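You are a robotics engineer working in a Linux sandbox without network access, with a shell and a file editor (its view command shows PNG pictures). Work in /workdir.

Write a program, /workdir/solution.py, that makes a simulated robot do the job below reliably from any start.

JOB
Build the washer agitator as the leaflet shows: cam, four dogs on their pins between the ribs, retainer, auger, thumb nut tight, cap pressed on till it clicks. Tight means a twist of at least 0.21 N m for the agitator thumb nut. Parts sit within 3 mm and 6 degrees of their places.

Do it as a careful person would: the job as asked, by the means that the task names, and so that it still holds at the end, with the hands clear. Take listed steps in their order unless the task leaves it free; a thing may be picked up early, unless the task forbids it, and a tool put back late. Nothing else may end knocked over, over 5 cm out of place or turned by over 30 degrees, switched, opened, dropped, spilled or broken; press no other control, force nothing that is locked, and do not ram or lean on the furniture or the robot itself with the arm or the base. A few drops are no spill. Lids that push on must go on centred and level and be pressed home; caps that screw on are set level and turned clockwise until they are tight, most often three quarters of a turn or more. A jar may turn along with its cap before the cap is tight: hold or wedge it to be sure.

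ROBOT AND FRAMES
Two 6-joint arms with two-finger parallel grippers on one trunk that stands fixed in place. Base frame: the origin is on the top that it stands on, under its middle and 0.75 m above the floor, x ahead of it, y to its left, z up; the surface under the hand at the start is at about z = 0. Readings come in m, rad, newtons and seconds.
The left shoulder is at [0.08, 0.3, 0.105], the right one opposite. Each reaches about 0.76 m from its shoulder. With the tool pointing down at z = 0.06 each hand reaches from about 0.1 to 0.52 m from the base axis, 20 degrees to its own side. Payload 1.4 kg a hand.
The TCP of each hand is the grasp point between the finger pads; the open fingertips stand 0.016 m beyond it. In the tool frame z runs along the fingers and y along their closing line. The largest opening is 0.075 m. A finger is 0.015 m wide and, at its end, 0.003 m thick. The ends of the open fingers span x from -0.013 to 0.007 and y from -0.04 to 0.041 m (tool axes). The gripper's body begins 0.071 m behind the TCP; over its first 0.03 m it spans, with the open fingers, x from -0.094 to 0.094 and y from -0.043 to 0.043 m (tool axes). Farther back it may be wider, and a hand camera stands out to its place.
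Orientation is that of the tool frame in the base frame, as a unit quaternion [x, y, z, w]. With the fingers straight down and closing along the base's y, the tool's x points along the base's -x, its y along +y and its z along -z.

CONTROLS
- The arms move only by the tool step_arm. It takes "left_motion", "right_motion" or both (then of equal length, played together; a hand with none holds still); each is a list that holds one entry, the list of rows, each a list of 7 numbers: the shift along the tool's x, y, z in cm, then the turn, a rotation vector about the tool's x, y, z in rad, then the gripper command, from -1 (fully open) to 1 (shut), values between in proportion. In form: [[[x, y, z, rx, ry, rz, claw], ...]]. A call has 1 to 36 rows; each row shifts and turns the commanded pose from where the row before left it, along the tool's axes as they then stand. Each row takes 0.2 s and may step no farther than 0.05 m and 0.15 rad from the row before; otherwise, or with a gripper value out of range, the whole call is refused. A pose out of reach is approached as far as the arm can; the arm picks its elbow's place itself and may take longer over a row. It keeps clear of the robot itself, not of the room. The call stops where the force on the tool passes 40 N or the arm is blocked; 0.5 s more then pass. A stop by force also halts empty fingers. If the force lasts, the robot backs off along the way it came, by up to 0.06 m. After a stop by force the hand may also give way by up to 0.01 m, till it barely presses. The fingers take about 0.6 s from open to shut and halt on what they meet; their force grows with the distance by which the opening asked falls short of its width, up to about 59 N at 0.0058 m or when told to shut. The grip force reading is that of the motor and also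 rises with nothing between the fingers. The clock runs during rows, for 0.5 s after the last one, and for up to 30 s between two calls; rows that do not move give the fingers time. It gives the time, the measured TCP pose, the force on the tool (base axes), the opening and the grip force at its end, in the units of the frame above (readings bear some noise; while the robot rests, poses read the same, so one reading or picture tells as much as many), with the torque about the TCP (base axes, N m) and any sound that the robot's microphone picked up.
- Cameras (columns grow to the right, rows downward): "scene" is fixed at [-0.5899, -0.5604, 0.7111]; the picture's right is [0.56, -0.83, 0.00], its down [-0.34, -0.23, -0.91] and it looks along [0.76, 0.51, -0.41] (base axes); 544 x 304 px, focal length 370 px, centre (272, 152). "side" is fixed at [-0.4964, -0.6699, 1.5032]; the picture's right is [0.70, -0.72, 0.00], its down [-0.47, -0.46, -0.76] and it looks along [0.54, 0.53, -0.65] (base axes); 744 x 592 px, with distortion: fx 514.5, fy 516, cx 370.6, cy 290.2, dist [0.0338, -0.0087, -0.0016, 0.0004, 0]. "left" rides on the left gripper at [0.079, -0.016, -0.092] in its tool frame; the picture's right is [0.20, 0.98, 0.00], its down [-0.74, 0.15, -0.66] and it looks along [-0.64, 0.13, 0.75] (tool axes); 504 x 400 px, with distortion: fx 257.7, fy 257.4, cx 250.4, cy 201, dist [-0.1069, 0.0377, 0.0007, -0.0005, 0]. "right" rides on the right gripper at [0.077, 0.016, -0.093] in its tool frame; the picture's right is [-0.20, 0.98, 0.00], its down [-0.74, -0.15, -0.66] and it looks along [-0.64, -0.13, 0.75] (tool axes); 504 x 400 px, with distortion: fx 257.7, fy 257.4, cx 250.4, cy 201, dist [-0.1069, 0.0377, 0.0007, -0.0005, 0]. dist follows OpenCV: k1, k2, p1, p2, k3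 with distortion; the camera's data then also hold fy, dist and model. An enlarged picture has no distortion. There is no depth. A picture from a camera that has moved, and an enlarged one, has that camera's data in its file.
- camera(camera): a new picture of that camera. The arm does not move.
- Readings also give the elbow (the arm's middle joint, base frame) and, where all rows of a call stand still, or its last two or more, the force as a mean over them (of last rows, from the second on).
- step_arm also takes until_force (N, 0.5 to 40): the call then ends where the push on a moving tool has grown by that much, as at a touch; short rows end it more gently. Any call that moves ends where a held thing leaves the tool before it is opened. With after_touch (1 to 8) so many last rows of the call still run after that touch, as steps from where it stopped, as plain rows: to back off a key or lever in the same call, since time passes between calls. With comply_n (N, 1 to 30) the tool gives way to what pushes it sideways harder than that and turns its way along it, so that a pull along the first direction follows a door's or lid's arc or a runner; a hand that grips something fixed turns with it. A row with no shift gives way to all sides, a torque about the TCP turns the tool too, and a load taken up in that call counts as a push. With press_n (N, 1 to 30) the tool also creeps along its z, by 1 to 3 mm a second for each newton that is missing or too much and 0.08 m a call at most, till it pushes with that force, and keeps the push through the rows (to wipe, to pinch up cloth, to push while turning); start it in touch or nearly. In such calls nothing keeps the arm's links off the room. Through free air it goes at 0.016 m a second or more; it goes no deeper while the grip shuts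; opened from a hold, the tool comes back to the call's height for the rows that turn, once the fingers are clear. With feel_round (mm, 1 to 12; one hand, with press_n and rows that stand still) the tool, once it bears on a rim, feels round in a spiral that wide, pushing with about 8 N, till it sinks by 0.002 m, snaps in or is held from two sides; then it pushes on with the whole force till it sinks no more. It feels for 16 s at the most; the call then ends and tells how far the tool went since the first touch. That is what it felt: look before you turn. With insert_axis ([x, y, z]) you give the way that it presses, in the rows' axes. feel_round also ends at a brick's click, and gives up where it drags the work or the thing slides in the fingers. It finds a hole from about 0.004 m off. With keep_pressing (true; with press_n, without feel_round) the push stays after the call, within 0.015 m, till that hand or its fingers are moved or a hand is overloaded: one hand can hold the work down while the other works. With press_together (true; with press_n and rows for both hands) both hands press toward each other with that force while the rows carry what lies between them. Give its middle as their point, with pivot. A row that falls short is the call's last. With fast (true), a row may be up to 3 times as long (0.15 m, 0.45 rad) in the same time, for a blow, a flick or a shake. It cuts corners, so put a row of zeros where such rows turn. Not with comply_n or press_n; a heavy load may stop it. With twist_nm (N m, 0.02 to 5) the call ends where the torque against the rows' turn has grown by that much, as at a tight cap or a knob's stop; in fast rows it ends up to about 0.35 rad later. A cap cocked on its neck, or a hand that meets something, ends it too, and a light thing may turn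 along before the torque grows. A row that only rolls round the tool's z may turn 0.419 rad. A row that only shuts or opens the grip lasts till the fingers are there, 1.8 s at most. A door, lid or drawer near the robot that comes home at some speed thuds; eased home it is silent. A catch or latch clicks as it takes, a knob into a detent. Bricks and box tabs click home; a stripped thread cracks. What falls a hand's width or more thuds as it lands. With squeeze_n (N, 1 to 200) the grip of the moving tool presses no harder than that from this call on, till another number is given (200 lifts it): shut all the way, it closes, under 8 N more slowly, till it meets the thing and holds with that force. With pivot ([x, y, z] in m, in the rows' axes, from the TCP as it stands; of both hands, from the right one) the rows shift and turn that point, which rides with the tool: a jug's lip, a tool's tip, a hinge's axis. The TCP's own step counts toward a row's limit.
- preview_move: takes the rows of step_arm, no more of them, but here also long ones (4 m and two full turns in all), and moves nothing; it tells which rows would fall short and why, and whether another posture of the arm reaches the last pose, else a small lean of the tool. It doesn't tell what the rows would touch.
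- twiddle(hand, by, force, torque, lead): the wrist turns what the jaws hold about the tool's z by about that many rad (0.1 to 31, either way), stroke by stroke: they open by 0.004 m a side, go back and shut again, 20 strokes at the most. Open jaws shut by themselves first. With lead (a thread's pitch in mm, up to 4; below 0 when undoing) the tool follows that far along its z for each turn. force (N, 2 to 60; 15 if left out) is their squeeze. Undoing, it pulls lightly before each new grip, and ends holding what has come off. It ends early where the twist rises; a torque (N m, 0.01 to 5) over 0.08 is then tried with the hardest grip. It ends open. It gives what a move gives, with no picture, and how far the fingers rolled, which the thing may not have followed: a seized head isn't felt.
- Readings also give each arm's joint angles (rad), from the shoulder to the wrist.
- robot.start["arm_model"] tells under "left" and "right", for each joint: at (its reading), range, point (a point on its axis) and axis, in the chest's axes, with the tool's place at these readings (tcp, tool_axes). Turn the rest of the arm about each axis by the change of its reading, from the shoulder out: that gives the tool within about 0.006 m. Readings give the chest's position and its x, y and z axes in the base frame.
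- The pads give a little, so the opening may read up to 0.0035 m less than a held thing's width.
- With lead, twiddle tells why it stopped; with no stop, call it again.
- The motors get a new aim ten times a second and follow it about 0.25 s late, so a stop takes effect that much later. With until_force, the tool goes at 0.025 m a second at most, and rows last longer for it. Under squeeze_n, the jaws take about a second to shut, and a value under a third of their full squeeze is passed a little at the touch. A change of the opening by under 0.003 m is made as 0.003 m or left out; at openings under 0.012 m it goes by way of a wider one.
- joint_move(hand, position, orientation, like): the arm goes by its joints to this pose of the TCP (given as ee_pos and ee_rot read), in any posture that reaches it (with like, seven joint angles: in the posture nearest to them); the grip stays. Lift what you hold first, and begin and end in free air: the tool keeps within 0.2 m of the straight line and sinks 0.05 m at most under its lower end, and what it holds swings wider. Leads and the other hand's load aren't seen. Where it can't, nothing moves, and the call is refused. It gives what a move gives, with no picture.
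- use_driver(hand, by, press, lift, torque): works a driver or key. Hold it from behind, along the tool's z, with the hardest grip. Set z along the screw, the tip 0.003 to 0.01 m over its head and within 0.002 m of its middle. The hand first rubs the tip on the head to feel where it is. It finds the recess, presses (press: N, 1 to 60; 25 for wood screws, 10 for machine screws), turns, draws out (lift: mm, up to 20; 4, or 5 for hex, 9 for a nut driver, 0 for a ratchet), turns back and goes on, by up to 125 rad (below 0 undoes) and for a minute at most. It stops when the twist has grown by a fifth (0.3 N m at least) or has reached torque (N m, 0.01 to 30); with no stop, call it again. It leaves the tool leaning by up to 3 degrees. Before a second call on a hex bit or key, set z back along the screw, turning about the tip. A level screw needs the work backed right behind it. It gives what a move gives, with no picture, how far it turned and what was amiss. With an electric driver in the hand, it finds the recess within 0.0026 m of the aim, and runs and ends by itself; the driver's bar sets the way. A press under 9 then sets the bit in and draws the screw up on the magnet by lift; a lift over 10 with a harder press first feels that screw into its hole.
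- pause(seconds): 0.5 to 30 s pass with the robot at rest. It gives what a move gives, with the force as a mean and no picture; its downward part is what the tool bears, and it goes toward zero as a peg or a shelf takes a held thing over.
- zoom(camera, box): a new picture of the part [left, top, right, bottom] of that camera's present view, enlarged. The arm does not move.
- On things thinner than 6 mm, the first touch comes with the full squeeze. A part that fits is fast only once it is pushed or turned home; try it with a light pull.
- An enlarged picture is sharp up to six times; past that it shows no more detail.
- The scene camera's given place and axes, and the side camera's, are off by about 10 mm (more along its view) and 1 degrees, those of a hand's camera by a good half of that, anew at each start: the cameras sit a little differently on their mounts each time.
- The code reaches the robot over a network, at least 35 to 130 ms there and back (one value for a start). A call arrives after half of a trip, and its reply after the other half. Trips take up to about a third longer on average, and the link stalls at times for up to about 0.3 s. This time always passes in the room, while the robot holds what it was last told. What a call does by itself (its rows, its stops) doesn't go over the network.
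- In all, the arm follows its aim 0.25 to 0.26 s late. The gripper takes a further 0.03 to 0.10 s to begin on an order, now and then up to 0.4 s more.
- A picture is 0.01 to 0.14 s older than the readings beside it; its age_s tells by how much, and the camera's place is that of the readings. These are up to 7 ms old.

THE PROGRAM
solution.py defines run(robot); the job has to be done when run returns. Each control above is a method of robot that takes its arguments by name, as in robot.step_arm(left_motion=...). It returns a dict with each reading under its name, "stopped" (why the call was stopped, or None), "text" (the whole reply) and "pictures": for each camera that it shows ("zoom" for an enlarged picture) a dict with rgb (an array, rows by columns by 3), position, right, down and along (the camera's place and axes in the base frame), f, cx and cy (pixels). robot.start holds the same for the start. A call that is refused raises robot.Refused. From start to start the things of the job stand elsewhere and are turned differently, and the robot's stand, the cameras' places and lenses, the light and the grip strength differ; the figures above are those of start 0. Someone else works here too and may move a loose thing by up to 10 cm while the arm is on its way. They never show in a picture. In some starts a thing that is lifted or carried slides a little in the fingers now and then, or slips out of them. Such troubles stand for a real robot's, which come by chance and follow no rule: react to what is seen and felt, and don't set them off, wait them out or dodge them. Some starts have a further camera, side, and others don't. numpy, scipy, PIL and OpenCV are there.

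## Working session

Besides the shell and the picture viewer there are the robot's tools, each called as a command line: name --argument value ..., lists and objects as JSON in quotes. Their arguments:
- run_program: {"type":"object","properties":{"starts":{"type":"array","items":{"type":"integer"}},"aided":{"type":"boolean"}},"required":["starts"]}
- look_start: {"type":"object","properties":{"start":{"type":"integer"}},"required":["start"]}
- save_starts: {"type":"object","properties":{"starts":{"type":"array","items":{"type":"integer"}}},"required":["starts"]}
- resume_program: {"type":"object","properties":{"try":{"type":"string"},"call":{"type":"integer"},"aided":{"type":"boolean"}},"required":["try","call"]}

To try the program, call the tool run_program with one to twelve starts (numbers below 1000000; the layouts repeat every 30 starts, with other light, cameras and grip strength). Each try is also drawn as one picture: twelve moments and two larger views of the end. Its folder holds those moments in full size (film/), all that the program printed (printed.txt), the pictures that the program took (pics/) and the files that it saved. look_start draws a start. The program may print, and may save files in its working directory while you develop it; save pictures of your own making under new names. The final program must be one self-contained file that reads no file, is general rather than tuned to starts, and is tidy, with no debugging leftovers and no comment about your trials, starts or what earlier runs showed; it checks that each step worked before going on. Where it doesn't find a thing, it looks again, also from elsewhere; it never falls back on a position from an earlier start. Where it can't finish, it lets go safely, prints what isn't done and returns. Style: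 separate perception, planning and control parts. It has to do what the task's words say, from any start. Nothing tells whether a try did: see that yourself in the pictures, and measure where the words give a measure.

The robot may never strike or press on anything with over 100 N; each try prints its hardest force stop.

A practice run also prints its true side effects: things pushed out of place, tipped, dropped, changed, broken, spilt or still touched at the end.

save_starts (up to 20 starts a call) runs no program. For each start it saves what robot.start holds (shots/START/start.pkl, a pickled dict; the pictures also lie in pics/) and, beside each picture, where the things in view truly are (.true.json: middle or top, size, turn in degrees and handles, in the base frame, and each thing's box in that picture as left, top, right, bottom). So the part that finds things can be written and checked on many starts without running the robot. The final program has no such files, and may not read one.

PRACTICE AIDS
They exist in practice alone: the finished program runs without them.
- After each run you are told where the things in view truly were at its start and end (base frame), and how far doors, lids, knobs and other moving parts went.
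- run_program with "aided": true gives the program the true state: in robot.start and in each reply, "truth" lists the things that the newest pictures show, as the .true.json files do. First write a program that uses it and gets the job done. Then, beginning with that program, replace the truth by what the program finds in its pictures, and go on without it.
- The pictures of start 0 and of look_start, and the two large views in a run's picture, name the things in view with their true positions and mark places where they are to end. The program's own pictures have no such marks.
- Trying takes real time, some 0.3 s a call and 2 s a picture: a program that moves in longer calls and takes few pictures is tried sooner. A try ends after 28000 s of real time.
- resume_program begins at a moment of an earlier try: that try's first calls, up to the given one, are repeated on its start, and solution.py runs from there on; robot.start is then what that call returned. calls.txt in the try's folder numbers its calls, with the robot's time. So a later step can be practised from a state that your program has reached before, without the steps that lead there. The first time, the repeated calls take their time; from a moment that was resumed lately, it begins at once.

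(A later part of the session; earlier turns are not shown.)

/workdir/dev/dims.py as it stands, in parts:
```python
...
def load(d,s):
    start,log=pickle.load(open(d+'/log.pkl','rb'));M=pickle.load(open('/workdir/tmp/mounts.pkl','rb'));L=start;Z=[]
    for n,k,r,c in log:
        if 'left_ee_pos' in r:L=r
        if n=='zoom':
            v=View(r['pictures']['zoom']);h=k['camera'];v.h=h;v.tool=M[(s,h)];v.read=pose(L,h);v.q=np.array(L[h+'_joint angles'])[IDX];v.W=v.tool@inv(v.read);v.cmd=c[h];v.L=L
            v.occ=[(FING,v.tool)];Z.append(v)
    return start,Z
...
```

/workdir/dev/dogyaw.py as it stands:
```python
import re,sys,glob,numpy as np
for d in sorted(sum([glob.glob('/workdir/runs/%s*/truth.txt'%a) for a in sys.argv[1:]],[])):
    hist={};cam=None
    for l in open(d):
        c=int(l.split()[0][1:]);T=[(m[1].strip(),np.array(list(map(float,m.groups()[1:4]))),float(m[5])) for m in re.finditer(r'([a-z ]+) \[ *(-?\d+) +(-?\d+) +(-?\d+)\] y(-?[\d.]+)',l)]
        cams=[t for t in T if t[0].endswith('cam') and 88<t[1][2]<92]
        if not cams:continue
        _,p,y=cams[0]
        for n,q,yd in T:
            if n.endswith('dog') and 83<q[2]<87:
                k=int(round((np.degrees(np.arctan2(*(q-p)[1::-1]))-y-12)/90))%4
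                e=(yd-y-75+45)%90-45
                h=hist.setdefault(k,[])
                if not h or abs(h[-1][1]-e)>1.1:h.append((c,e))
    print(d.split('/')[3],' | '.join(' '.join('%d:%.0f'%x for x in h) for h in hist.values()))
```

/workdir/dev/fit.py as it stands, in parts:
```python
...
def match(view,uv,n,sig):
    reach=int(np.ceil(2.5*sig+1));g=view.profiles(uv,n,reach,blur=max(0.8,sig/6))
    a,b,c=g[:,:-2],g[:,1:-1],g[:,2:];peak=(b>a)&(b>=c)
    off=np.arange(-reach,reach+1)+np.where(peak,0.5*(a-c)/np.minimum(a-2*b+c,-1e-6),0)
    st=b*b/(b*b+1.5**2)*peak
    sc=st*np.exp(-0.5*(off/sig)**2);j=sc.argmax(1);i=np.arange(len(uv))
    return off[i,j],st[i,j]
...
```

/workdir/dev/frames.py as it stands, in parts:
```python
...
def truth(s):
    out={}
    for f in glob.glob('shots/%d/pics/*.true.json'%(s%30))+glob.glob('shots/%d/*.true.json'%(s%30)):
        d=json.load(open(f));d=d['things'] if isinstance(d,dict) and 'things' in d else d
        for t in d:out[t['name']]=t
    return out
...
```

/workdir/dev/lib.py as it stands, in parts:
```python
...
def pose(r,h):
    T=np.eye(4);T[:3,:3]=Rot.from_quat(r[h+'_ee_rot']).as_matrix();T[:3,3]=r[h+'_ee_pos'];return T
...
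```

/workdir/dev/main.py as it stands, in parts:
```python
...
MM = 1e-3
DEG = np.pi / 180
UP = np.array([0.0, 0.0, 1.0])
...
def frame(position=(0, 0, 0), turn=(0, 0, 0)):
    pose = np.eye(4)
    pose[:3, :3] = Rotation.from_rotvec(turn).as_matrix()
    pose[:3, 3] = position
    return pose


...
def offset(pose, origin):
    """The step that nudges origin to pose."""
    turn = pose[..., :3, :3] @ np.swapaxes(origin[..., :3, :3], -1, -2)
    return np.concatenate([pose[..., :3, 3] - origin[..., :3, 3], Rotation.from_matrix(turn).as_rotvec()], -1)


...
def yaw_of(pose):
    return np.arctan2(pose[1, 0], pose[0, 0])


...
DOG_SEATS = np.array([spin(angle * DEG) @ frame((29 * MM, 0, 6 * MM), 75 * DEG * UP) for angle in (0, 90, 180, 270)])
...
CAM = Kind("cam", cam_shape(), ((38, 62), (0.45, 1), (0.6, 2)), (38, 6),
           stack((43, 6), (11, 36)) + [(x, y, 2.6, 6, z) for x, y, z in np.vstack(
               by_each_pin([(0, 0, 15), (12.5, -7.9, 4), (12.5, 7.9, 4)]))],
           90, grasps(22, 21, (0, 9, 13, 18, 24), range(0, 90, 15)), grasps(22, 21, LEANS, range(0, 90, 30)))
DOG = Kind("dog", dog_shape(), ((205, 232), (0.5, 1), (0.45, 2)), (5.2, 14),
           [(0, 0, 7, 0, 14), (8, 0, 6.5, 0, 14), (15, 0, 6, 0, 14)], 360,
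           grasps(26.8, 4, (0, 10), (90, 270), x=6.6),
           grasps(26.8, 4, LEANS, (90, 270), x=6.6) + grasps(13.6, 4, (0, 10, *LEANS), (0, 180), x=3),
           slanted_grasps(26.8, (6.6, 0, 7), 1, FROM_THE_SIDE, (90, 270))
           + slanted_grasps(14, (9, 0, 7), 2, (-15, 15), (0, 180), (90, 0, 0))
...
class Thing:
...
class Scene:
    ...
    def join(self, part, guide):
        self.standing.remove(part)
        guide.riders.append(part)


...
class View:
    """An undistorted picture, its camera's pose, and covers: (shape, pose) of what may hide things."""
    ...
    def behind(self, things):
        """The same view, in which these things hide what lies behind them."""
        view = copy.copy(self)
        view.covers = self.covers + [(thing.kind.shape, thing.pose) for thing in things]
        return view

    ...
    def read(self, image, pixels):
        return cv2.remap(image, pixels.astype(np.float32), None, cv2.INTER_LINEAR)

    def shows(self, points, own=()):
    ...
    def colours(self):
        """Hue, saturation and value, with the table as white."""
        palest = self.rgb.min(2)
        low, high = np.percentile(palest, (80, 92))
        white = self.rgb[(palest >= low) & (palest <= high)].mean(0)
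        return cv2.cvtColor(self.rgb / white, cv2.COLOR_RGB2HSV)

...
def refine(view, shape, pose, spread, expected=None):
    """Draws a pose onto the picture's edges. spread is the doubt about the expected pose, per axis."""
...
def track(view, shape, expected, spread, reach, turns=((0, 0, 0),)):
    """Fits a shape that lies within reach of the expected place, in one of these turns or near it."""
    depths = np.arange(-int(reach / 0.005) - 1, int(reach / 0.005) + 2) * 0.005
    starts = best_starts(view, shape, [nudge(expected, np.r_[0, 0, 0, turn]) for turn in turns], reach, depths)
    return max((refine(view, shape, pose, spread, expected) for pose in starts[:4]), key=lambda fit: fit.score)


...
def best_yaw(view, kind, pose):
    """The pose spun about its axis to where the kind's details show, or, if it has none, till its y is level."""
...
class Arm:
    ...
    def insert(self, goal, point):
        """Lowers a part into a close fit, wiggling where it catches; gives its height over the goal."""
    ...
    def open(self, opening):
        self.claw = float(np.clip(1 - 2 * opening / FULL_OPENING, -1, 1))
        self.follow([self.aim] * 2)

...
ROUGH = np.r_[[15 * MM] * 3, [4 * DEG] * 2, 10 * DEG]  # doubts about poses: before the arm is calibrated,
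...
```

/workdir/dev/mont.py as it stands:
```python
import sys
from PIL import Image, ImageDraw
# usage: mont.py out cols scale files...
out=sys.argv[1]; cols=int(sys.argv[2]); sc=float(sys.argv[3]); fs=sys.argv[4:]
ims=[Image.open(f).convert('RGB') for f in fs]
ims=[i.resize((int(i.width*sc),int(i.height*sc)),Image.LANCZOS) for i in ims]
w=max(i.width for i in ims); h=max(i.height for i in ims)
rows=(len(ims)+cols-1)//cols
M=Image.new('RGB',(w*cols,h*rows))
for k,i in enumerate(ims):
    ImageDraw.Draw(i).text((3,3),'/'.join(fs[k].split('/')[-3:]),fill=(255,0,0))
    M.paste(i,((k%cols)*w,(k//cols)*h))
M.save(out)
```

```bash
cd /workdir; python3 dev/dogyaw.py 033 035 037 2>&1 | cut -c1-200; ls runs/042_start139/pics | wc -l; ls runs/042_start139/pics | grep png | tr '\n' ' ' | cut -c1-2500; head -c 1500 runs/042_start139/calls.txt; sed -n 1,168p src/20_shapes.py | grep -n -A22 "def by_each_pin\|def dog_shape\|def cam_shape\|DOG_SEATS =" | head -90
```

```text
033_start62 241:0 | 305:0 | 381:-1 | 461:0
033_start63 277:0 | 342:0 | 420:0 | 542:-1
033_start64 
033_start65 243:1 324:-1 405:1 | 307:0 325:2 659:4 | 385:1 | 466:5
033_start66 759:0 | 759:0 | 759:0 | 759:-1
033_start67 244:1 | 320:-1 | 383:0 | 463:-1
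033_start68 242:0 | 301:-1 | 377:1 395:-2 | 464:-1 637:-3
033_start69 234:-1 315:-6 | 297:0 | 375:0 | 462:-1
033_start70 644:-1 | 644:0 | 644:-1 | 644:0
033_start71 249:0 408:-2 | 309:-1 411:-3 | 389:0 | 467:0
033_start72 846:0 | 846:1 | 846:0 | 846:0
033_start75 325:-1 | 405:0 | 484:-1 | 559:-1
035_start76 188:0 | 262:0 | 340:-1 | 415:0
035_start77 206:1 | 271:-1 | 339:0 | 418:1
035_start78 203:1 | 271:2
035_start79 200:-1 342:-3 | 261:-1 523:-4 | 325:0 | 406:0 523:-3
035_start80 194:0 | 264:0 | 330:0 | 405:0
035_start81 191:0 371:-2 | 275:-1 | 352:-1 | 440:0
035_start82 205:1 | 274:-1 | 340:0 567:2 | 421:0
035_start83 203:0 359:-2 | 268:1 | 340:-1 | 418:-1
035_start84 223:0 | 293:-1 | 376:0 | 459:0
035_start85 205:1 374:-2 | 270:0 | 356:0 | 431:0
035_start86 200:0 293:-3 | 270:0 293:-3 | 349:0 | 424:0
035_start87 197:0 | 274:0 570:3 | 360:0 | 438:-1
037_start100 195:0 | 255:0 | 312:0 316:2 335:4 | 394:0
037_start104 198:-1
037_start109 191:0 | 248:0 | 304:-1 325:1 490:-1 | 378:0
037_start78 198:-1 602:3 | 259:-1 343:1 | 346:6 391:-1 406:1 | 466:0
037_start88 205:0 353:2 | 264:0 | 334:-1 | 419:0
037_start89 220:-3 309:-5 | 291:0 373:2 437:0 | 368:0 | 440:0
037_start90 226:2 644:4 | 280:-1 | 339:0 | 423:-1
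037_start91 213:-1 | 279:0 | 365:0 381:-2 | 439:-1
037_start92 203:0 366:-2 | 263:0 485:-2 | 348:0 | 423:0
037_start93 227:1 375:-4 | 288:0 | 357:-1 | 447:0
037_start94 207:1 | 272:-1 | 334:1 355:-1 | 408:0
037_start97 224:0 306:-2 | 287:0 305:-2 | 377:0 | 455:-1
308
000_left.png 000_right.png 000_scene.png 000_side.png 001_left.png 002_right.png 007_right.png 008_zoom.png 009_zoom.png 011_zoom.png 014_zoom.png 017_zoom.png 021_zoom.png 025_zoom.png 027_zoom.png 030_right.png 031_zoom.png 032_zoom.png 035_right.png 037_right.png 038_zoom.png 042_left.png 043_zoom.png 045_zoom.png 046_zoom.png 049_zoom.png 050_zoom.png 054_zoom.png 057_zoom.png 061_zoom.png 064_zoom.png 066_zoom.png 069_zoom.png 071_left.png 072_zoom.png 073_zoom.png 075_zoom.png 076_zoom.png 077_zoom.png 079_left.png 083_zoom.png 091_zoom.png 093_zoom.png 104_zoom.png 109_zoom.png 117_zoom.png 119_zoom.png 124_zoom.png 127_zoom.png 128_zoom.png 173_zoom.png 174_zoom.png 179_zoom.png 187_zoom.png 189_zoom.png 199_zoom.png 204_zoom.png 212_zoom.png 214_zoom.png 215_zoom.png 217_zoom.png 218_zoom.png 233_zoom.png 234_zoom.png 239_zoom.png 246_zoom.png 248_zoom.png 258_zoom.png 262_zoom.png 270_zoom.png 272_zoom.png 274_zoom.png 277_zoom.png 278_zoom.png 297_zoom.png 298_zoom.png 301_zoom.png 306_zoom.png 316_zoom.png 321_zoom.png 328_zoom.png 330_zoom.png 340_zoom.png 345_zoom.png 352_zoom.png 354_zoom.png 356_zoom.png 360_zoom.png 361_zoom.png 379_zoom.png 380_zoom.png 383_zoom.png 389_zoom.png 397_zoom.png 402_zoom.png 411_zoom.png 413_zoom.png 422_zoom.png 427_zoom.png 435_zoom.png 437_zoom.png 438_zoom.png 440_zoom.png 441_zoom.png 458_zoom.png 459_zoom.png 462_zoom.png 470_zoom.png 472_zoom.png 474_zoom.png 479_zoom.png 480_zoom.png 499_zoom.png 500_zoom.png 503_zoom.png 515_zoom.png 517_zoom.png 522_zoom.png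 523_zoom.png 550_zoom.png 551_zoom.png 554_zoom.png 560_zoom.png 563_zoom.png 565_zoom.png 569_zoom.png 570_zoom.png 588_zoom.png 602_zoom.png 611_zoom.png 617_zoom.png 625_zoom.png 633_zoom.png 640_zoom.png 649_zoom.png 657_zoom.png 666_zoom.png 675_zoom.png 681_zoom.png 688_zoom.png 695_zoom.png 724_zoom.png 725_zoom.png 728_zoom.png 735_zoom.png 738_zoom.png 740_zoom.png 744_zoom.png 745_zoom.png 758_zoom.png 759_zoom.png 762_zoom.png 775_zoom.png 776_zoom.png 
1 0.1 s camera
2 0.4 s camera
3 2.5 s step_arm
4 4.6 s step_arm
5 9.0 s step_arm
6 9.1 s camera
7 9.7 s zoom
8 10.0 s zoom
9 12.3 s step_arm
10 12.4 s zoom
11 14.4 s step_arm
12 14.5 s zoom
13 20.8 s step_arm
14 20.9 s zoom
15 29.2 s step_arm
16 32.6 s step_arm
17 32.7 s zoom
18 40.9 s step_arm
19 42.0 s step_arm
20 42.1 s zoom
21 45.6 s step_arm
22 45.7 s zoom
23 54.2 s step_arm
24 54.3 s camera
25 55.4 s zoom
26 56.2 s zoom
27 60.8 s step_arm
28 60.8 s camera
29 63.2 s step_arm
30 63.3 s camera
31 63.5 s zoom
32 68.2 s step_arm
33 73.0 s step_arm
34 73.1 s camera
35 73.7 s zoom
36 74.5 s zoom
37 76.0 s zoom
38 81.6 s step_arm
39 81.7 s zoom
40 83.1 s zoom
41 92.3 s step_arm
42 93.5 s step_arm
43 93.6 s zoom
44 99.1 s step_arm
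45 99.1 s zoom
46 108.5 s step_arm
47 111.0 s step_arm
48 111.1 s zoom
49 116.2 s step_arm
50 116.3 s zoom
51 121.4 s step_arm
52 121.5 s zoom
53 125.8 s step_arm
54 125.9 s zoom
55 131.6 s step_arm
56 131.7 s camera
57 132.1 s zoom
58 133.4 s zoom
59 133.7 s zoom
60 134.0 s zoom
61 134.3 s zoom
62 138.1 s step_arm
63 138.2 s camera
64 141.1 s step_arm
65 143.5 s step_arm
66 143.6 s zoom
67 145.8 s step_arm
68 146.6 s step_arm
69 147.5 s step_arm
70 148.3 s step_arm
71 150.3 s step_arm
72 151.7 s step_arm
73 151.8 s zoom
74 156.1 s step_arm
75 156.2 s zoom
76 158.1 s step_arm
77 158.8 s step_arm
78 159.6 s step_arm
79 160.4 s step_arm
80 161.2 s step_arm
81 161.9 s step_arm
82 162.7 s joint_move
83 163.9 s step_arm
84 165.3 s step_arm
85 165.4 s zoom
896:DOG_SEATS = np.array([spin(angle * DEG) @ frame((29 * MM, 0, 6 * MM), 75 * DEG * UP) for angle in (0, 90, 180, 270)])
97-
98-
99:def by_each_pin(corners):
100-    """Corners given in a seated dog's frame, in the cam's frame."""
101-    return apply(DOG_SEATS, np.array(corners) * MM) / MM
102-
103-
104:def cam_shape():
105-    pieces = [Lathe([(5.5, 0), (43, 0), (43, 5.2), (42.6, 6), (11, 6), (11, 34.5), (9.5, 36), (5.5, 36)], faint=[0])]
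106-    for pin, in by_each_pin([(0, 0, 0)]):
107-        pieces.append(Lathe([(0, 0), (2.6, 0), (2.6, 14.45), (1.6, 15.5), (0, 15.5)], pin))
108-    for y in (-7.9, 7.9):
109-        for rib in by_each_pin([(10, y - 1, 3.8), (15, y - 1, 3.8), (15, y + 1, 3.8), (10, y + 1, 3.8)]):
110-            pieces += [Hull(np.vstack([rib, rib - 4 * UP])), Wire(rib[[0, 1, 2, 3, 0]])]
111-    return pieces
112-
113-
114:def dog_shape():
115-    def tail(z, inset=0):
116-        return [(4.5, inset - 6.3, z), (20, inset - 4.4, z), (20, 4.4 - inset, z), (4.5, 6.3 - inset, z)]
117-
118-    foot, low, high, top = tail(0, 1.15), tail(1.4), tail(12.6), tail(14, 1.15)
119-    return [Lathe([(3.1, 1), (4.15, 0), (6.05, 0), (6.8, 1), (6.8, 13), (6.05, 14), (4.15, 14), (3.1, 13)]),
120-            Hull(foot + low + high + top), Wire(foot), Wire(top),
121-            Wire([high[0], high[1], low[1], low[0], high[0]]), Wire([high[3], high[2], low[2], low[3], high[3]])]
122-
123-
124-def retainer_shape():
125-    return [Lathe([(11.8, 0), (41, 0), (41, 3), (16, 3), (16, 16.2), (15.2, 17), (11.8, 17)])]
126-
127-
128-def auger_shape():
129-    turns = np.linspace(0, 1.15, 81)
130-    flight = np.c_[61 * np.cos(2 * np.pi * turns), 61 * np.sin(2 * np.pi * turns), 6.5 + 30 * turns]
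131-    rims = np.array([flight, flight - 2 * UP])
132-    blade = np.vstack([rims, rims * (0.75, 0.75, 1)])
133-    return [Lathe([(0, 0), (49, 0), (49, 46), (26, 64), (26, 76), (23, 76), (23, 82.5), (21.5, 84), (4.5, 84),
134-                   (4.5, 79), (0, 79)], faint=[9]),
135-            *map(Wire, rims), *(Hull(np.vstack(blade[:, i:i + 5:2])) for i in range(0, 80, 4))]
136-
```

```bash
cd /workdir; cat > dev/dogjolt.py <<'EOF'
import re,sys,glob,numpy as np
for d in sorted(sum([glob.glob('/workdir/runs/%s*/truth.txt'%a) for a in sys.argv[1:]],[])):
    log=open(d.replace('truth.txt','log.txt')).read().split('\n')
    steps=[(int(m[1]),m[2]) for l in log for m in [re.match(r'== c(\d+) (.*?) t=',l)] if m]
    acts=[(int(m[1]),int(m[2]),m[3],m[4]) for l in log for m in [re.match(r'   c(\d+)-(\d+) (\w+)(.*)',l)] if m]
    last={}
    for l in open(d):
        c=int(l.split()[0][1:]);T=[(m[1].strip(),np.array(list(map(float,m.groups()[1:4]))),float(m[5])) for m in re.finditer(r'([a-z ]+) \[ *(-?\d+) +(-?\d+) +(-?\d+)\] y(-?[\d.]+)',l)]
        cams=[t for t in T if t[0].endswith('cam') and 88<t[1][2]<92]
        if not cams:continue
        _,p,y=cams[0]
        for n,q,yd in T:
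            if n.endswith('dog') and 83<q[2]<87:
                k=int(round((np.degrees(np.arctan2(*(q-p)[1::-1]))-y-12)/90))%4
                e=(yd-y-75+45)%90-45
                if k in last and abs(last[k][1]-e)>1.5:
                    c0=last[k][0]
                    print(d.split('/')[3],'dog',k,'c%d-%d'%(c0,c),'%.0f->%.0f'%(last[k][1],e),'cam turned %.0f'%((y-last[k][2]+180)%360-180),'moved',p-last[k][3],[s for a,s in steps if a<c][-1],[(a[2]+(a[3][:14] if a[2]=='shut' else '')) for a in acts if c0<a[1]<=c and a[2] in('shut','lower','wiggle','swing','shift_base','push_down')][:6])
                last[k]=(c,e,y,p)
EOF
python3 dev/dogjolt.py 035 037 040 | cut -c1-220
```

```text
035_start77 dog 3 c357-358 2->0 cam turned 1 moved [-1.  0.  0.] fit dog 4 ['shut 21.1 mm 10 N']
035_start79 dog 3 c341-342 0->-3 cam turned 1 moved [0. 0. 0.] fit dog 4 ['shut 21.6 mm 8 N']
035_start79 dog 1 c522-523 -1->-3 cam turned 0 moved [-1. -2.  0.] start the thumb nut []
035_start79 dog 2 c522-523 -1->-4 cam turned 0 moved [-1. -2.  0.] start the thumb nut []
035_start83 dog 3 c357-358 0->2 cam turned 0 moved [-1.  0.  0.] fit dog 4 ['shut 21.6 mm 7 N']
035_start85 dog 3 c373-374 0->-2 cam turned 1 moved [-1.  0.  1.] fit dog 4 ['shut 21.3 mm 8 N']
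035_start86 dog 1 c292-293 0->-3 cam turned -85 moved [0. 1. 0.] fit dog 3 ['swing']
035_start86 dog 2 c292-293 0->-3 cam turned -85 moved [0. 1. 0.] fit dog 3 ['swing']
035_start87 dog 1 c569-570 1->3 cam turned 0 moved [0. 1. 0.] start the thumb nut []
037_start100 dog 0 c315-316 0->2 cam turned 0 moved [0. 0. 0.] fit dog 3 []
037_start100 dog 0 c334-335 2->4 cam turned 54 moved [0. 0. 0.] fit dog 4 []
037_start100 dog 2 c334-335 -1->1 cam turned 54 moved [0. 0. 0.] fit dog 4 []
037_start78 dog 0 c372-391 7->-1 cam turned 1 moved [0. 0. 0.] fit dog 3 []
037_start78 dog 1 c601-602 0->3 cam turned 0 moved [0. 0. 0.] start the thumb nut []
037_start89 dog 3 c308-309 -3->-5 cam turned -1 moved [ 0. -1.  0.] fit dog 3 ['shut 21.8 mm 6 N']
037_start93 dog 1 c374-375 0->-4 cam turned 0 moved [-1.  0.  0.] fit dog 4 ['shut 21.0 mm 10 N']
037_start97 dog 1 c304-305 0->-2 cam turned 0 moved [-1.  0.  0.] fit dog 3 ['shut 21.0 mm 7 N']
037_start97 dog 2 c305-306 0->-2 cam turned -91 moved [0. 1. 0.] fit dog 3 ['swing']
040_start115 dog 1 c563-564 -1->1 cam turned -1 moved [0. 0. 0.] start the thumb nut []
040_start127 dog 2 c551-552 0->3 cam turned 0 moved [0. 0. 0.] start the thumb nut []
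040_start129 dog 2 c556-557 0->-2 cam turned 0 moved [0. 0. 0.] start the thumb nut []
040_start129 dog 3 c556-557 0->2 cam turned 0 moved [0. 0. 0.] start the thumb nut []
```

```bash
cd /workdir; P=runs/042_start139/pics; python3 dev/mont.py tmp/m139.png 4 0.8 $P/217_zoom.png $P/218_zoom.png $P/234_zoom.png $P/239_zoom.png $P/277_zoom.png $P/278_zoom.png $P/301_zoom.png $P/360_zoom.png $P/361_zoom.png $P/440_zoom.png $P/441_zoom.png $P/474_zoom.png
```

```text
(no output)
```

View /workdir/tmp/m139.png

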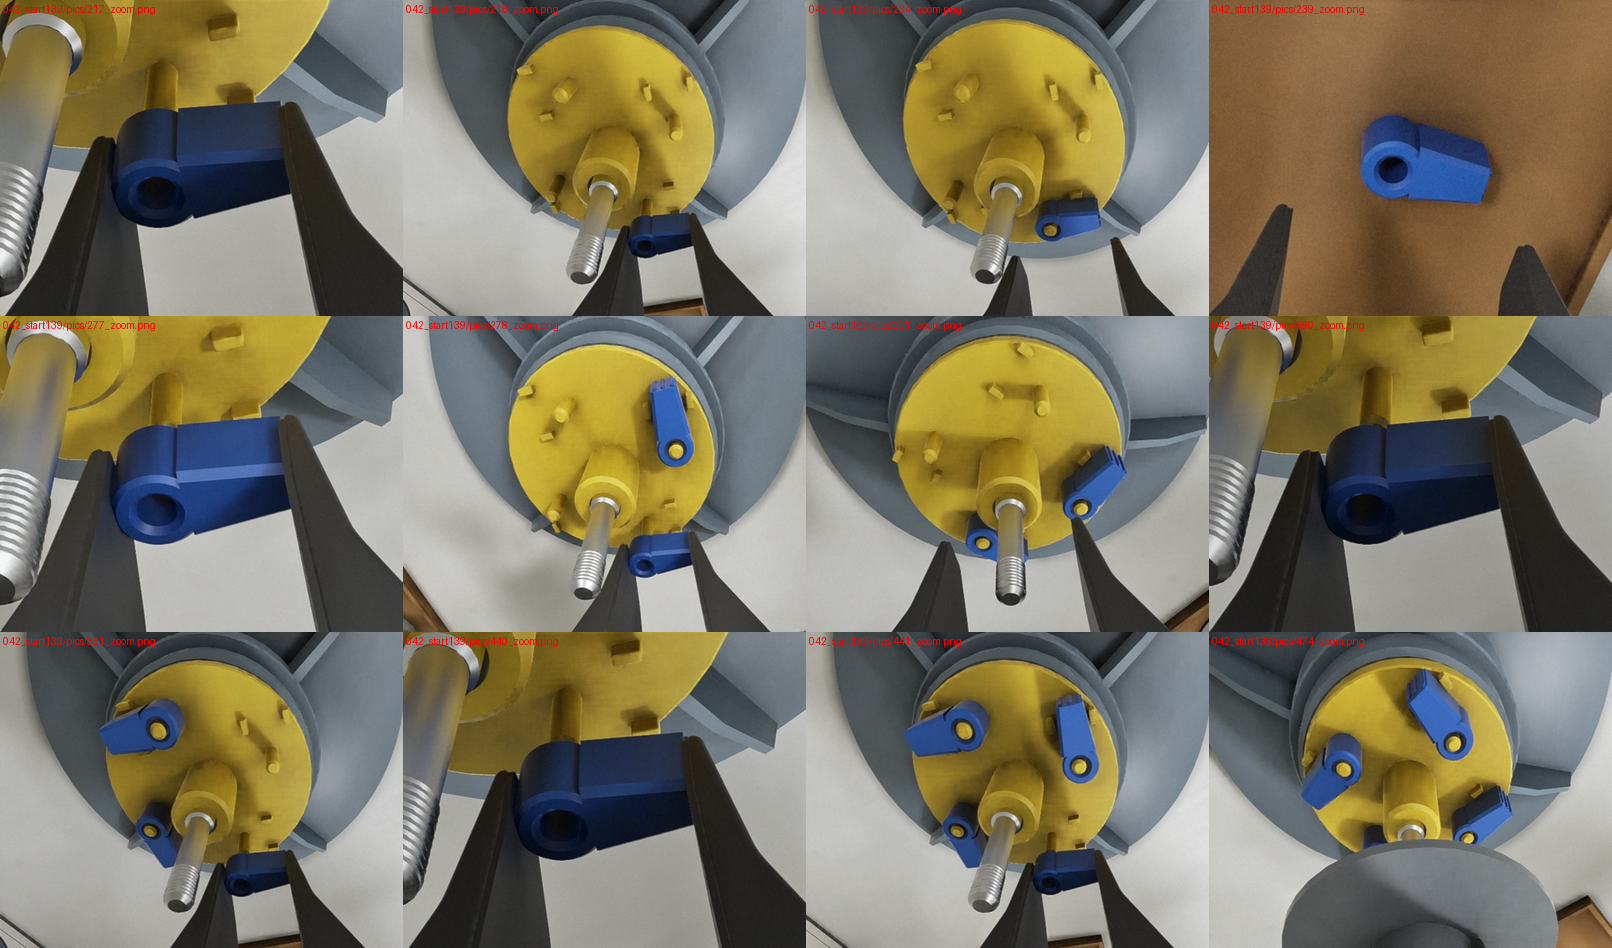

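```bash
cd /workdir; show(){ echo "--- $1 $2"; sed -n "$(($2-3)),$(($2+1))p" runs/$1/calls.txt | tr '\n' ';'; echo; grep -nE "c($(($2-3))|$(($2-2))|$(($2-1))|$2|$(($2+1)))\b|-($(($2-1))|$2|$(($2+1))) " runs/$1/log.txt | cut -c1-190; grep -E "^c($(($2-1))|$2) " runs/$1/truth.txt | cut -c1-420; }; show 035_start79 523; show 040_start127 552; show 040_start129 557; cat runs/042_start139/pics/278_zoom.json; sed -n 1,75p src/30_vision.py
```

```text
--- 035_start79 523
520 668.9 s step_arm;521 672.3 s step_arm;522 673.0 s joint_move;523 673.8 s step_arm;524 674.6 s joint_move;
203:   c521-521 swing -100 False (226.1 -118.8 168.4 y145.3 t165.3) F [-0.2 -0.4  5.7] T [ 2. -1.  4.] op 26.6
204:   c503-523 start_thread (226.3 -120.5 170.0 y145.3 t165.3) [-3.4 -2.5 -3.9]
c522 base [ 229 -122   76] y164.0 t0; cam [ 229 -121   90] y-109.0 t0; dog [ 260 -126   85] y55.0 t0; dog [ 225 -152   85] y-34.0 t0; dog [233 -90  85] y145.0 t0; dog [ 198 -117   85] y-126.0 t0; dog retainer [ 229 -121  102] y-123.0 t0; auger [ 229 -121  100] y-32.0 t0; thumb nut [ 229 -122  158] y-98.0 t8; cap [ 356 -570   24] y-107.0 t0
c523 base [ 228 -123   76] y164.0 t0; cam [ 228 -123   90] y-109.0 t0; dog [ 259 -128   85] y53.0 t0; dog [ 224 -155   85] y-33.0 t0; dog [232 -92  85] y142.0 t0; dog [ 197 -119   85] y-126.0 t0; dog retainer [ 228 -124  102] y-123.0 t0; auger [ 229 -123  100] y-34.0 t0; thumb nut [ 228 -123  158] y-97.0 t0; cap [ 356 -570   24] y-107.0 t0
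--- 040_start127 552
549 724.8 s step_arm;550 725.6 s step_arm;551 726.3 s step_arm;552 727.1 s step_arm;553 727.9 s step_arm;
209:   c550-555 lower [ -0.7  -0.4  -1.6 -18.9  20.3  -2.6] lag [0.8 0.8 6.7] F [2.  1.5 8.3]
c551 base [ 243 -130   76] y-101.0 t0; cam [ 243 -129   90] y94.0 t0; dog [235 -99  85] y169.0 t0; dog [ 273 -120   85] y79.0 t0; dog [ 212 -137   85] y-101.0 t0; dog [ 252 -159   85] y-11.0 t0; dog retainer [ 242 -129  102] y-102.0 t0; auger [ 243 -129  100] y18.0 t0; thumb nut [ 244 -128  160] y30.0 t0; cap [ 374 -512   24] y-85.0 t0
c552 base [ 243 -129   76] y-101.0 t0; cam [ 243 -129   90] y94.0 t0; dog [235 -98  85] y169.0 t0; dog [ 273 -120   85] y79.0 t0; dog [ 212 -137   85] y-101.0 t0; dog [ 252 -158   85] y-8.0 t0; dog retainer [ 242 -129  102] y-102.0 t0; auger [ 243 -129  100] y18.0 t0; thumb nut [ 243 -129  157] y31.0 t0; cap [ 374 -512   24] y-85.0 t0
--- 040_start129 557
554 738.5 s step_arm;555 739.3 s step_arm;556 740.1 s step_arm;557 740.8 s step_arm;558 741.6 s step_arm;
216:   c555-560 lower [ 0.6 -0.4 -0.4 -6.8  1.7  2.5] lag [-0.9 -1.2  7. ] F [0.2 0.4 6.2]
c556 base [214 -82  76] y112.0 t0; cam [214 -81  90] y23.0 t0; dog [195 -56  85] y-172.0 t0; dog [239 -63  85] y98.0 t0; dog [187 -99  85] y-82.0 t0; dog [ 232 -107   85] y8.0 t0; dog retainer [213 -81 102] y-111.0 t0; auger [214 -81 100] y-85.0 t0; thumb nut [214 -80 163] y-95.0 t0; cap [ 341 -496   24] y-115.0 t0
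c557 base [214 -81  76] y112.0 t0; cam [214 -81  90] y23.0 t0; dog [195 -55  85] y-172.0 t0; dog [239 -63  85] y98.0 t0; dog [187 -99  85] y-84.0 t0; dog [ 232 -106   85] y10.0 t0; dog retainer [213 -81 102] y-111.0 t0; auger [214 -81 100] y-84.0 t0; thumb nut [214 -82 158] y-95.0 t2; cap [ 341 -496   24] y-115.0 t0
{"position": [0.1794, -0.0901, 0.2091], "right": [0.2475, 0.9689, -0.0017], "down": [0.7156, -0.1816, 0.6745], "along": [0.6532, -0.1681, -0.7383], "f": 384.1, "cx": 328.1, "cy": 320.1, "age_s": 0.041}# ======================================================================================
# Perception: fitting shapes to pictures
# ======================================================================================

Fit = namedtuple("Fit", "pose score support information")  # score: the share of edges found; support: their amount
GOOD_FIT = 0.45
SURE_FIT = 0.58  # needed where neither the place nor the attitude is known
PLACES = grid(np.arange(0.03, 0.56, 0.036), np.arange(-0.72, 0.73, 0.036), (0,))  # on the table, to be searched

ATTITUDES = np.array([frame(turn=tilt * DEG * axis) for tilt in (0, 16, 34, 62, 90, 118, 155, 180)
                      for axis in ring(1, 0, max(1, round(20 * np.sin(tilt * DEG))))])


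class View:
    """An undistorted picture, its camera's pose, and covers: (shape, pose) of what may hide things."""

    def __init__(self, picture, camera, covers=()):
        self.camera, self.covers = camera, list(covers)
        self.focal = picture["f"]
        self.centre = np.array([picture["cx"], picture["cy"]]) - 0.5
        self.rgb = np.asarray(picture["rgb"], np.float32) / 255
        if "dist" in picture:
            given, wanted = (np.array([[self.focal, 0, self.centre[0]], [0, fy, self.centre[1]], [0, 0, 1]])
                             for fy in (picture["fy"], self.focal))
            self.rgb = cv2.undistort(self.rgb, given, np.array(picture["dist"], float), None, wanted)
        self.lab = cv2.cvtColor(self.rgb, cv2.COLOR_RGB2Lab)
        self.size = np.array(self.rgb.shape[1::-1])

    def seen_from(self, origin):
        """The same view, with all poses given in another frame."""
        view = copy.copy(self)
        view.camera = inverse(origin) @ self.camera
        view.covers = [(shape, inverse(origin) @ pose) for shape, pose in self.covers]
        return view

    def behind(self, things):
        """The same view, in which these things hide what lies behind them."""
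        view = copy.copy(self)
        view.covers = self.covers + [(thing.kind.shape, thing.pose) for thing in things]
        return view

    def reduced(self, scale):
        """The same view in a smaller picture."""
        rgb = cv2.resize(self.rgb, None, fx=scale, fy=scale, interpolation=cv2.INTER_AREA)
        cx, cy = (self.centre + 0.5) * scale
        return View({"rgb": 255 * rgb, "f": self.focal * scale, "cx": cx, "cy": cy}, self.camera, self.covers)

    def local(self, points):
        return (points - self.camera[:3, 3]) @ self.camera[:3, :3]

    def pixels(self, points):
        local = self.local(points)
        return self.focal * local[..., :2] / np.maximum(local[..., 2:], MM) + self.centre

    def pixel_size(self, point):
        return max(self.local(point)[2], 0.02) / self.focal

    def read(self, image, pixels):
        return cv2.remap(image, pixels.astype(np.float32), None, cv2.INTER_LINEAR)

    def shows(self, points, own=()):
        pixels = self.pixels(points)
        shown = np.all((pixels > 4) & (pixels < self.size - 5), 1)
        for shape, pose in [*own, *self.covers]:
            back = inverse(pose)
            for piece in shape:
                shown[shown] = ~piece.hides(apply(back, points[shown]), apply(back, self.camera[:3, 3]))
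        return shown

    def overlooks(self, places, marks):
        """For each place: whether all marks round it show, from near and steeply enough to tell a thing there."""
        rays = self.camera[:3, 3] - places
        good = (unit(rays)[:, 2] > 0.55) & (norm(rays) < 0.48)
        good[good] = self.shows((places[good, None] + marks).reshape(-1, 3)).reshape(-1, len(marks)).all(1)
        return good
```

```bash
cd /workdir; sed -n 75,261p src/30_vision.py
```

```text
        return good

    def outline(self, shape, pose, gap=4):
        """The shape's visible edge points, gap pixels apart, and their directions, in its own frame."""
        eye = apply(inverse(pose), self.camera[:3, 3])
        edges = [piece.edges(eye, gap * self.pixel_size(pose[:3, 3])) for piece in shape]
        points, along = (np.vstack(part) for part in zip(*edges))
        shown = self.shows(apply(pose, points), [(shape, pose)])
        return points[shown], along[shown]

    def normals(self, pose, points, along):
        ahead = self.pixels(apply(pose, points + 0.1 * MM * along)) - self.pixels(apply(pose, points))
        return unit(ahead)[:, ::-1] * (1, -1)

    @cached_property
    def edge_field(self):
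        """Edge strength (up to 1) times the cosine and sine of twice the edge's angle."""
        smooth = cv2.GaussianBlur(self.lab, (0, 0), 1.2)
        gx, gy = cv2.Sobel(smooth, -1, 1, 0) / 8, cv2.Sobel(smooth, -1, 0, 1) / 8
        xx, yy, xy = (gx * gx).sum(2), (gy * gy).sum(2), (gx * gy).sum(2)
        return cv2.GaussianBlur(np.dstack([xx - yy, 2 * xy]) / (xx + yy + 1.5)[..., None], (0, 0), 0.8)

    @cached_property
    def colours(self):
        """Hue, saturation and value, with the table as white."""
        palest = self.rgb.min(2)
        low, high = np.percentile(palest, (80, 92))
        white = self.rgb[(palest >= low) & (palest <= high)].mean(0)
        return cv2.cvtColor(self.rgb / white, cv2.COLOR_RGB2HSV)

    def share_of_colour(self, colour, points):
        """For each row of points, the share that shows this colour."""
        low, high = np.array(colour, np.float32).T
        return self.read(cv2.inRange(self.colours, low, high), self.pixels(points)).mean(1) / 255

    def nearest_edges(self, pixels, normals, tolerance):
        """For each pixel: how far along its normal the likeliest edge lies, and that edge's strength."""
        reach = int(np.ceil(2.5 * tolerance + 1))
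        line = pixels[:, None] + np.arange(-reach - 3, reach + 4)[:, None] * normals[:, None]
        line = np.clip(line, 2, self.size - 3)
        aside = 1.5 * normals[:, None, ::-1] * (1, -1)
        profile = sum(self.read(self.lab, line + k * aside) for k in (-1, 0, 1)) / 3
        slope = norm(gaussian_filter1d(profile, max(0.8, tolerance / 6), axis=1, order=1))
        before, here, after = slope[:, 2:-4], slope[:, 3:-3], slope[:, 4:-2]
        peak = (here > before) & (here >= after)
        distance = np.arange(-reach, reach + 1) + peak * (before - after) / np.minimum(
            2 * (before - 2 * here + after), -1e-6)
        strength = peak * here ** 2 / (here ** 2 + 1.5 ** 2)
        best = np.arange(len(pixels)), (strength * np.exp(-0.5 * (distance / tolerance) ** 2)).argmax(1)
        return distance[best], strength[best]


def shape_size(shape):
    return norm(shape[0].edges(UP, 5 * MM)[0]).max()


def agreement(view, shape, pose, shifts):
    """How well the picture's edges follow the shape's, for each shift of its pose."""
    points, along = view.outline(shape, pose)
    if len(points) < 12:
        return np.zeros(len(shifts))
    nx, ny = view.normals(pose, points, along).T
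    placed, expected = apply(pose, points), np.c_[nx * nx - ny * ny, 2 * nx * ny]

    def scores(shifts, count):
        some = slice(None, None, 1 + len(points) // count)
        fields = (view.read(view.edge_field, view.pixels(placed[some] + batch[:, None]))
                  for batch in np.array_split(shifts, 1 + len(shifts) // 1000))
        return np.concatenate([np.tensordot(field, expected[some], 2) / field.shape[1] for field in fields])

    promising = np.argsort(-scores(shifts, 50))[:400]
    result = np.zeros(len(shifts))
    result[promising] = scores(shifts[promising], 300)
    return result


def refine(view, shape, pose, spread, expected=None):
    """Draws a pose onto the picture's edges. spread is the doubt about the expected pose, per axis."""
    expected = pose if expected is None else expected
    prior = np.diag(np.asarray(spread, float) ** -2)
    wide = np.clip(min(spread[3:]) * shape_size(shape) / view.pixel_size(pose[:3, 3]), 4, 10)
    for tolerances in ((wide, 0.7 * wide, 0.5 * wide), (3, 2, 1.5), (1, 1)):
        points, along = view.outline(shape, pose)
        if len(points) < 15:
            return Fit(pose, 0.0, 0.0, np.zeros((6, 6)))
        for tolerance in tolerances:
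            placed, normals = apply(pose, points), view.normals(pose, points, along)
            distance, strength = view.nearest_edges(view.pixels(placed), normals, tolerance)
            local = view.local(placed)
            rate = np.c_[normals, -(normals * local[:, :2]).sum(1) / local[:, 2]] * view.focal / local[:, 2:]
            rate = rate @ view.camera[:3, :3].T
            jacobian = np.c_[rate, np.cross(placed - pose[:3, 3], rate)]
            step = np.zeros(6)
            for _ in range(4):
                weight = strength / (1 + (2 * (distance - jacobian @ step) / tolerance) ** 2) ** 2 / tolerance ** 2
                information = jacobian.T @ (weight[:, None] * jacobian) / 3
                step = np.linalg.solve(information + prior,
                                       jacobian.T @ (weight * distance) / 3 - prior @ offset(pose, expected))
            pose = nudge(pose, step)
    found = strength * (np.abs(distance - jacobian @ step) < 1.2)
    distinct = np.unique(view.pixels(placed) // 4, axis=0, return_index=True)[1]
    return Fit(pose, found.mean(), found.mean() * found[distinct].sum(), information)


def best_starts(view, shape, guesses, reach, depths):
    """Guessed poses, shifted by up to reach across the view at each of these depths; the best agreeing first."""
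    place = guesses[0][:3, 3]
    step = 2.5 * view.pixel_size(place)
    steps = np.arange(-int(reach / step), int(reach / step) + 1) * step
    shifts = grid(steps, steps) @ view.camera[:3, :2].T + depths[:, None, None] * unit(place - view.camera[:3, 3])
    starts = []
    for pose in guesses:
        for layer, scores in zip(shifts, agreement(view, shape, pose, np.vstack(shifts)).reshape(len(depths), -1)):
            starts.append((scores.max(), frame(layer[scores.argmax()]) @ pose))
    return [pose for _, pose in sorted(starts, key=lambda start: -start[0])]


def track(view, shape, expected, spread, reach, turns=((0, 0, 0),)):
    """Fits a shape that lies within reach of the expected place, in one of these turns or near it."""
    depths = np.arange(-int(reach / 0.005) - 1, int(reach / 0.005) + 2) * 0.005
    starts = best_starts(view, shape, [nudge(expected, np.r_[0, 0, 0, turn]) for turn in turns], reach, depths)
    return max((refine(view, shape, pose, spread, expected) for pose in starts[:4]), key=lambda fit: fit.score)


def fit_anyhow(view, kind, place):
    """Fits a thing that may lean or lie on its side, its middle being near the line of sight to a place."""
    middle, radius = kind.middle, kind.radius
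    turns = ATTITUDES[ATTITUDES[:, 2, 2] > np.cos(kind.upset * DEG) - 0.01]
    shape = kind.shape if kind is DOG else kind.shape[:1]
    if kind is DOG:
        turns = np.array([turn for turn in np.vstack(turns[:, None] @ ANY_TURN[::2]) if abs(turn[2, 0]) < 0.5])
    coarse = view.reduced(min(1, 28 * view.pixel_size(place) / radius))
    depths = np.arange(-0.24, 0.07, 0.06) * norm(place - view.camera[:3, 3])
    starts = best_starts(coarse, shape, frame(place) @ turns @ frame(-middle), 0.6 * radius, depths)
    doubt, finalists = np.r_[[20 * MM] * 3, [15 * DEG] * 3], []
    for fit in sorted((refine(coarse, shape, pose, doubt) for pose in starts[:100]), key=lambda fit: -fit.support):
        marks = apply(fit.pose, [middle + radius * UP, middle - radius * UP])
        if len(finalists) < 8 and all(norm(marks - other).max() > 0.2 * radius for other, _ in finalists):
            finalists.append((marks, fit.pose))
    bodies = [refine(view, shape, pose, doubt / 3).pose for _, pose in finalists]
    return max((refine(view, kind.shape, best_yaw(view, kind, pose), doubt / 3) for pose in bodies),
               key=lambda fit: fit.support)


def best_yaw(view, kind, pose):
    """The pose spun about its axis to where the kind's details show, or, if it has none, till its y is level."""
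    if not kind.period:
        return pose @ spin(np.arctan2(pose[2, 1], pose[2, 0]))
    poses = [pose @ spin(angle * DEG) for angle in np.linspace(0, kind.period, 18 + kind.period // 20, False)]
    shifts = grid((-1, 0, 1), (-1, 0, 1), (0,)) * view.pixel_size(pose[:3, 3])
    return max(poses, key=lambda spun: agreement(view, kind.shape, spun, shifts).max())


def likely_places(view, kind, floors, least):
    """Upright poses, on these heights, where a kind's colour and some edges show; the best first."""
    radius, height = np.array(kind.patch) * MM
    spacing = 1.5 * MM if radius < 10 * MM else 2 * MM
    tile = grid(*[np.arange(-18 * MM, 18 * MM, spacing)] * 2, floors)
    patch = ring(radius, height, 8)
    candidates = []
    for corner in PLACES[np.any([view.overlooks(PLACES, [mark]) for mark in ring(18 * MM, height, 4)], 0)]:
        shifts = tile[view.share_of_colour(kind.colour, (corner + tile)[:, None] + patch) > 0.6]
        if len(shifts):
            scores = agreement(view, kind.shape[:1], frame(corner), shifts)
            candidates.append((scores.max(), frame(corner + shifts[scores.argmax()])))
    return [pose for score, pose in sorted(candidates, key=lambda candidate: -candidate[0]) if score > least]


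def detect(view, kind, floors, spread):
    """All upright things of a kind that stand on one of these heights, the best fit first."""
    fits = []
    for pose in likely_places(view, kind, floors, 0.25)[:2 + 2 * kind.count]:
        if all(apart(pose, fit.pose) > 22 * MM for fit in fits):
            body = refine(view, kind.shape[:1], pose, spread)
            fit = refine(view, kind.shape, best_yaw(view, kind, body.pose), spread)
            if fit.score > GOOD_FIT and view.shows(apply(fit.pose, ring(*np.array(kind.patch) * MM, 8))).mean() > 0.7:
                fits.append(fit)
    return sorted(fits, key=lambda fit: -fit.score)[:kind.count]


def camera_mount(picture, nominal):
    """The camera's pose on the tool, from the outline of the open fingers if that shows in its picture."""
    fingers = [Wire(corners) for corners in both_fingers(FINGER_OUTLINE, FULL_OPENING)]
    fit = track(View(picture, nominal), fingers, np.eye(4), [10 * MM] * 3 + [0.7 * DEG] * 3, 25 * MM)
    return inverse(fit.pose) @ nominal if fit.score > GOOD_FIT else nominal
```

```bash
cd /workdir; cat > dev/dogpics.py <<'EOF'
"""offline: dog yaw relative to the cam in a run's own pictures"""
import sys,json,glob,os;sys.path.insert(0,'/workdir/dev')
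from main import *
from PIL import Image
run,x,y,first,last=sys.argv[1],*map(float,sys.argv[2:6])
for f in sorted(glob.glob('/workdir/runs/%s/pics/*_zoom.png'%run)):
    n=int(os.path.basename(f).split('_')[0])
    if not first<=n<=last:continue
    j=json.load(open(f[:-3]+'json'));j['rgb']=np.array(Image.open(f).convert('RGB'))
    cam=frame(j['position'],Rotation.from_matrix(np.transpose([j['right'],j['down'],j['along']])).as_rotvec())
    v=View(j,cam);p=frame((x,y,.072))
    if not 330<j['f']<800 or not v.shows(p[:3,3][None])[0] or np.mean((v.colours[...,0]>38)&(v.colours[...,0]<62)&(v.colours[...,1]>.45))<.08:continue
    body=track(v,CAM.shape[:1],p,ROUGH,25*MM)
    fit=refine(v,CAM.shape,best_yaw(v,CAM,body.pose),ROUGH)
    if fit.score<.4:continue
    out=[]
    for s in DOG_SEATS:
        e=fit.pose@s
        d=track(v.behind([Thing(CAM,fit.pose)]),DOG.shape,e,np.r_[[1*MM]*3,[1*DEG]*2,10*DEG],2*MM,[a*DEG*UP for a in(-8,0,8)])
        if d.score>.55:out.append('az%4.0f: %5.1f (%.2f)'%(yaw_of(e)/DEG,offset(d.pose,e)[5]/DEG,d.score))
    print(n,'cam %.2f'%fit.score,' | '.join(out))
EOF
python3 dev/dogpics.py 042_start139 .228 -.122 225 500; python3 dev/dogpics.py 042_start137 .241 -.086 225 560;  python3 dev/dogpics.py 042_start134 .205 -.094 380 520
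```

```text
234 cam 0.72 az 178:  -0.2 (0.66)
274 cam 0.75 az 178:   0.1 (0.66)
278 cam 0.67 az 178:   0.3 (0.69)
298 cam 0.68 az  87:   0.7 (0.65) | az 177:   0.3 (0.71)
301 cam 0.69 az  87:  -0.2 (0.61) | az 177:   0.3 (0.70)
306 cam 0.70 az 177:   0.5 (0.55)
316 cam 0.70 az  88:   0.1 (0.73) | az  -2:  -0.1 (0.70)
356 cam 0.65 az  89:  -0.1 (0.71) | az  -1:   0.1 (0.73)
361 cam 0.64 az  88:  -0.1 (0.67) | az  -2:   0.1 (0.72)
380 cam 0.64 az  88:  -0.0 (0.69) | az 178:  -0.6 (0.70) | az  -2:   0.1 (0.73)
383 cam 0.66 az  88:   0.1 (0.61) | az 178:  -0.3 (0.68) | az  -2:   0.2 (0.68)
389 cam 0.68 az  -2:   0.3 (0.70)
397 cam 0.66 az  91:  -5.4 (0.74) | az -89:  -0.5 (0.68) | az   1:   0.3 (0.70)
438 cam 0.65 az  92:  -5.7 (0.71) | az -88:  -1.1 (0.72) | az   2:   0.4 (0.70)
441 cam 0.59 az  92:  -6.0 (0.71) | az -88:  -1.1 (0.75) | az   2:   0.4 (0.69)
459 cam 0.63 az  91:  -5.7 (0.71) | az-179:  -0.6 (0.69) | az -89:  -0.8 (0.73) | az   1:   0.5 (0.73)
474 cam 0.59 az-179:  -0.3 (0.66) | az -89:  -0.7 (0.72) | az   1:   0.6 (0.77)
480 cam 0.41 az -89:  -0.7 (0.77) | az   1:   0.7 (0.62)
232 cam 0.79 
236 cam 0.71 
253 cam 0.73 az 126:  -0.5 (0.68)
295 cam 0.71 az 126:  -0.4 (0.75)
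299 cam 0.65 az 126:  -0.8 (0.73)
317 cam 0.67 az 126:  -0.4 (0.75) | az-144:  -0.3 (0.70)
361 cam 0.71 az 126:  -0.7 (0.65) | az-144:  -0.6 (0.73)
364 cam 0.65 az 126:  -0.6 (0.68) | az-144:  -0.4 (0.71)
381 cam 0.67 az 126:  -0.6 (0.71) | az-144:  -0.3 (0.76) | az  36:  -0.6 (0.70)
385 cam 0.68 az 126:  -0.2 (0.61) | az-144:  -0.2 (0.78) | az  36:  -0.8 (0.65)
390 cam 0.62 az  36:  -0.6 (0.74)
398 cam 0.65 az 128:  -2.1 (0.66) | az -52:  -4.3 (0.69) | az  38:  -1.0 (0.61)
442 cam 0.69 az 128:  -2.7 (0.73) | az -52:  -4.2 (0.72) | az  38:  -0.6 (0.72)
448 cam 0.63 az 128:  -2.8 (0.68) | az -52:  -4.3 (0.72) | az  38:  -0.7 (0.73)
475 cam 0.64 az 128:  -2.4 (0.73) | az-142:  -0.1 (0.70) | az -52:  -4.1 (0.71) | az  38:  -0.6 (0.75)
516 cam 0.49 az-142:   0.0 (0.71) | az -52:  -4.4 (0.64)
386 cam 0.70 az 141:  -5.4 (0.68) | az-129:   0.4 (0.73) | az -39:  -0.2 (0.82)
428 cam 0.71 az 141:   0.3 (0.75) | az-129:  -0.0 (0.79) | az -39:  -0.4 (0.76)
432 cam 0.64 az 141:   0.3 (0.75) | az-129:   0.0 (0.78) | az -39:  -0.4 (0.77)
451 cam 0.68 az 140:   0.4 (0.75) | az-130:  -0.0 (0.83) | az -40:  -0.4 (0.81) | az  50:   0.1 (0.75)
509 cam 0.64 az-130:   0.1 (0.75) | az -40:  -0.2 (0.67) | az  50:   0.3 (0.64)
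513 cam 0.41 az -40:  -0.0 (0.77)
```

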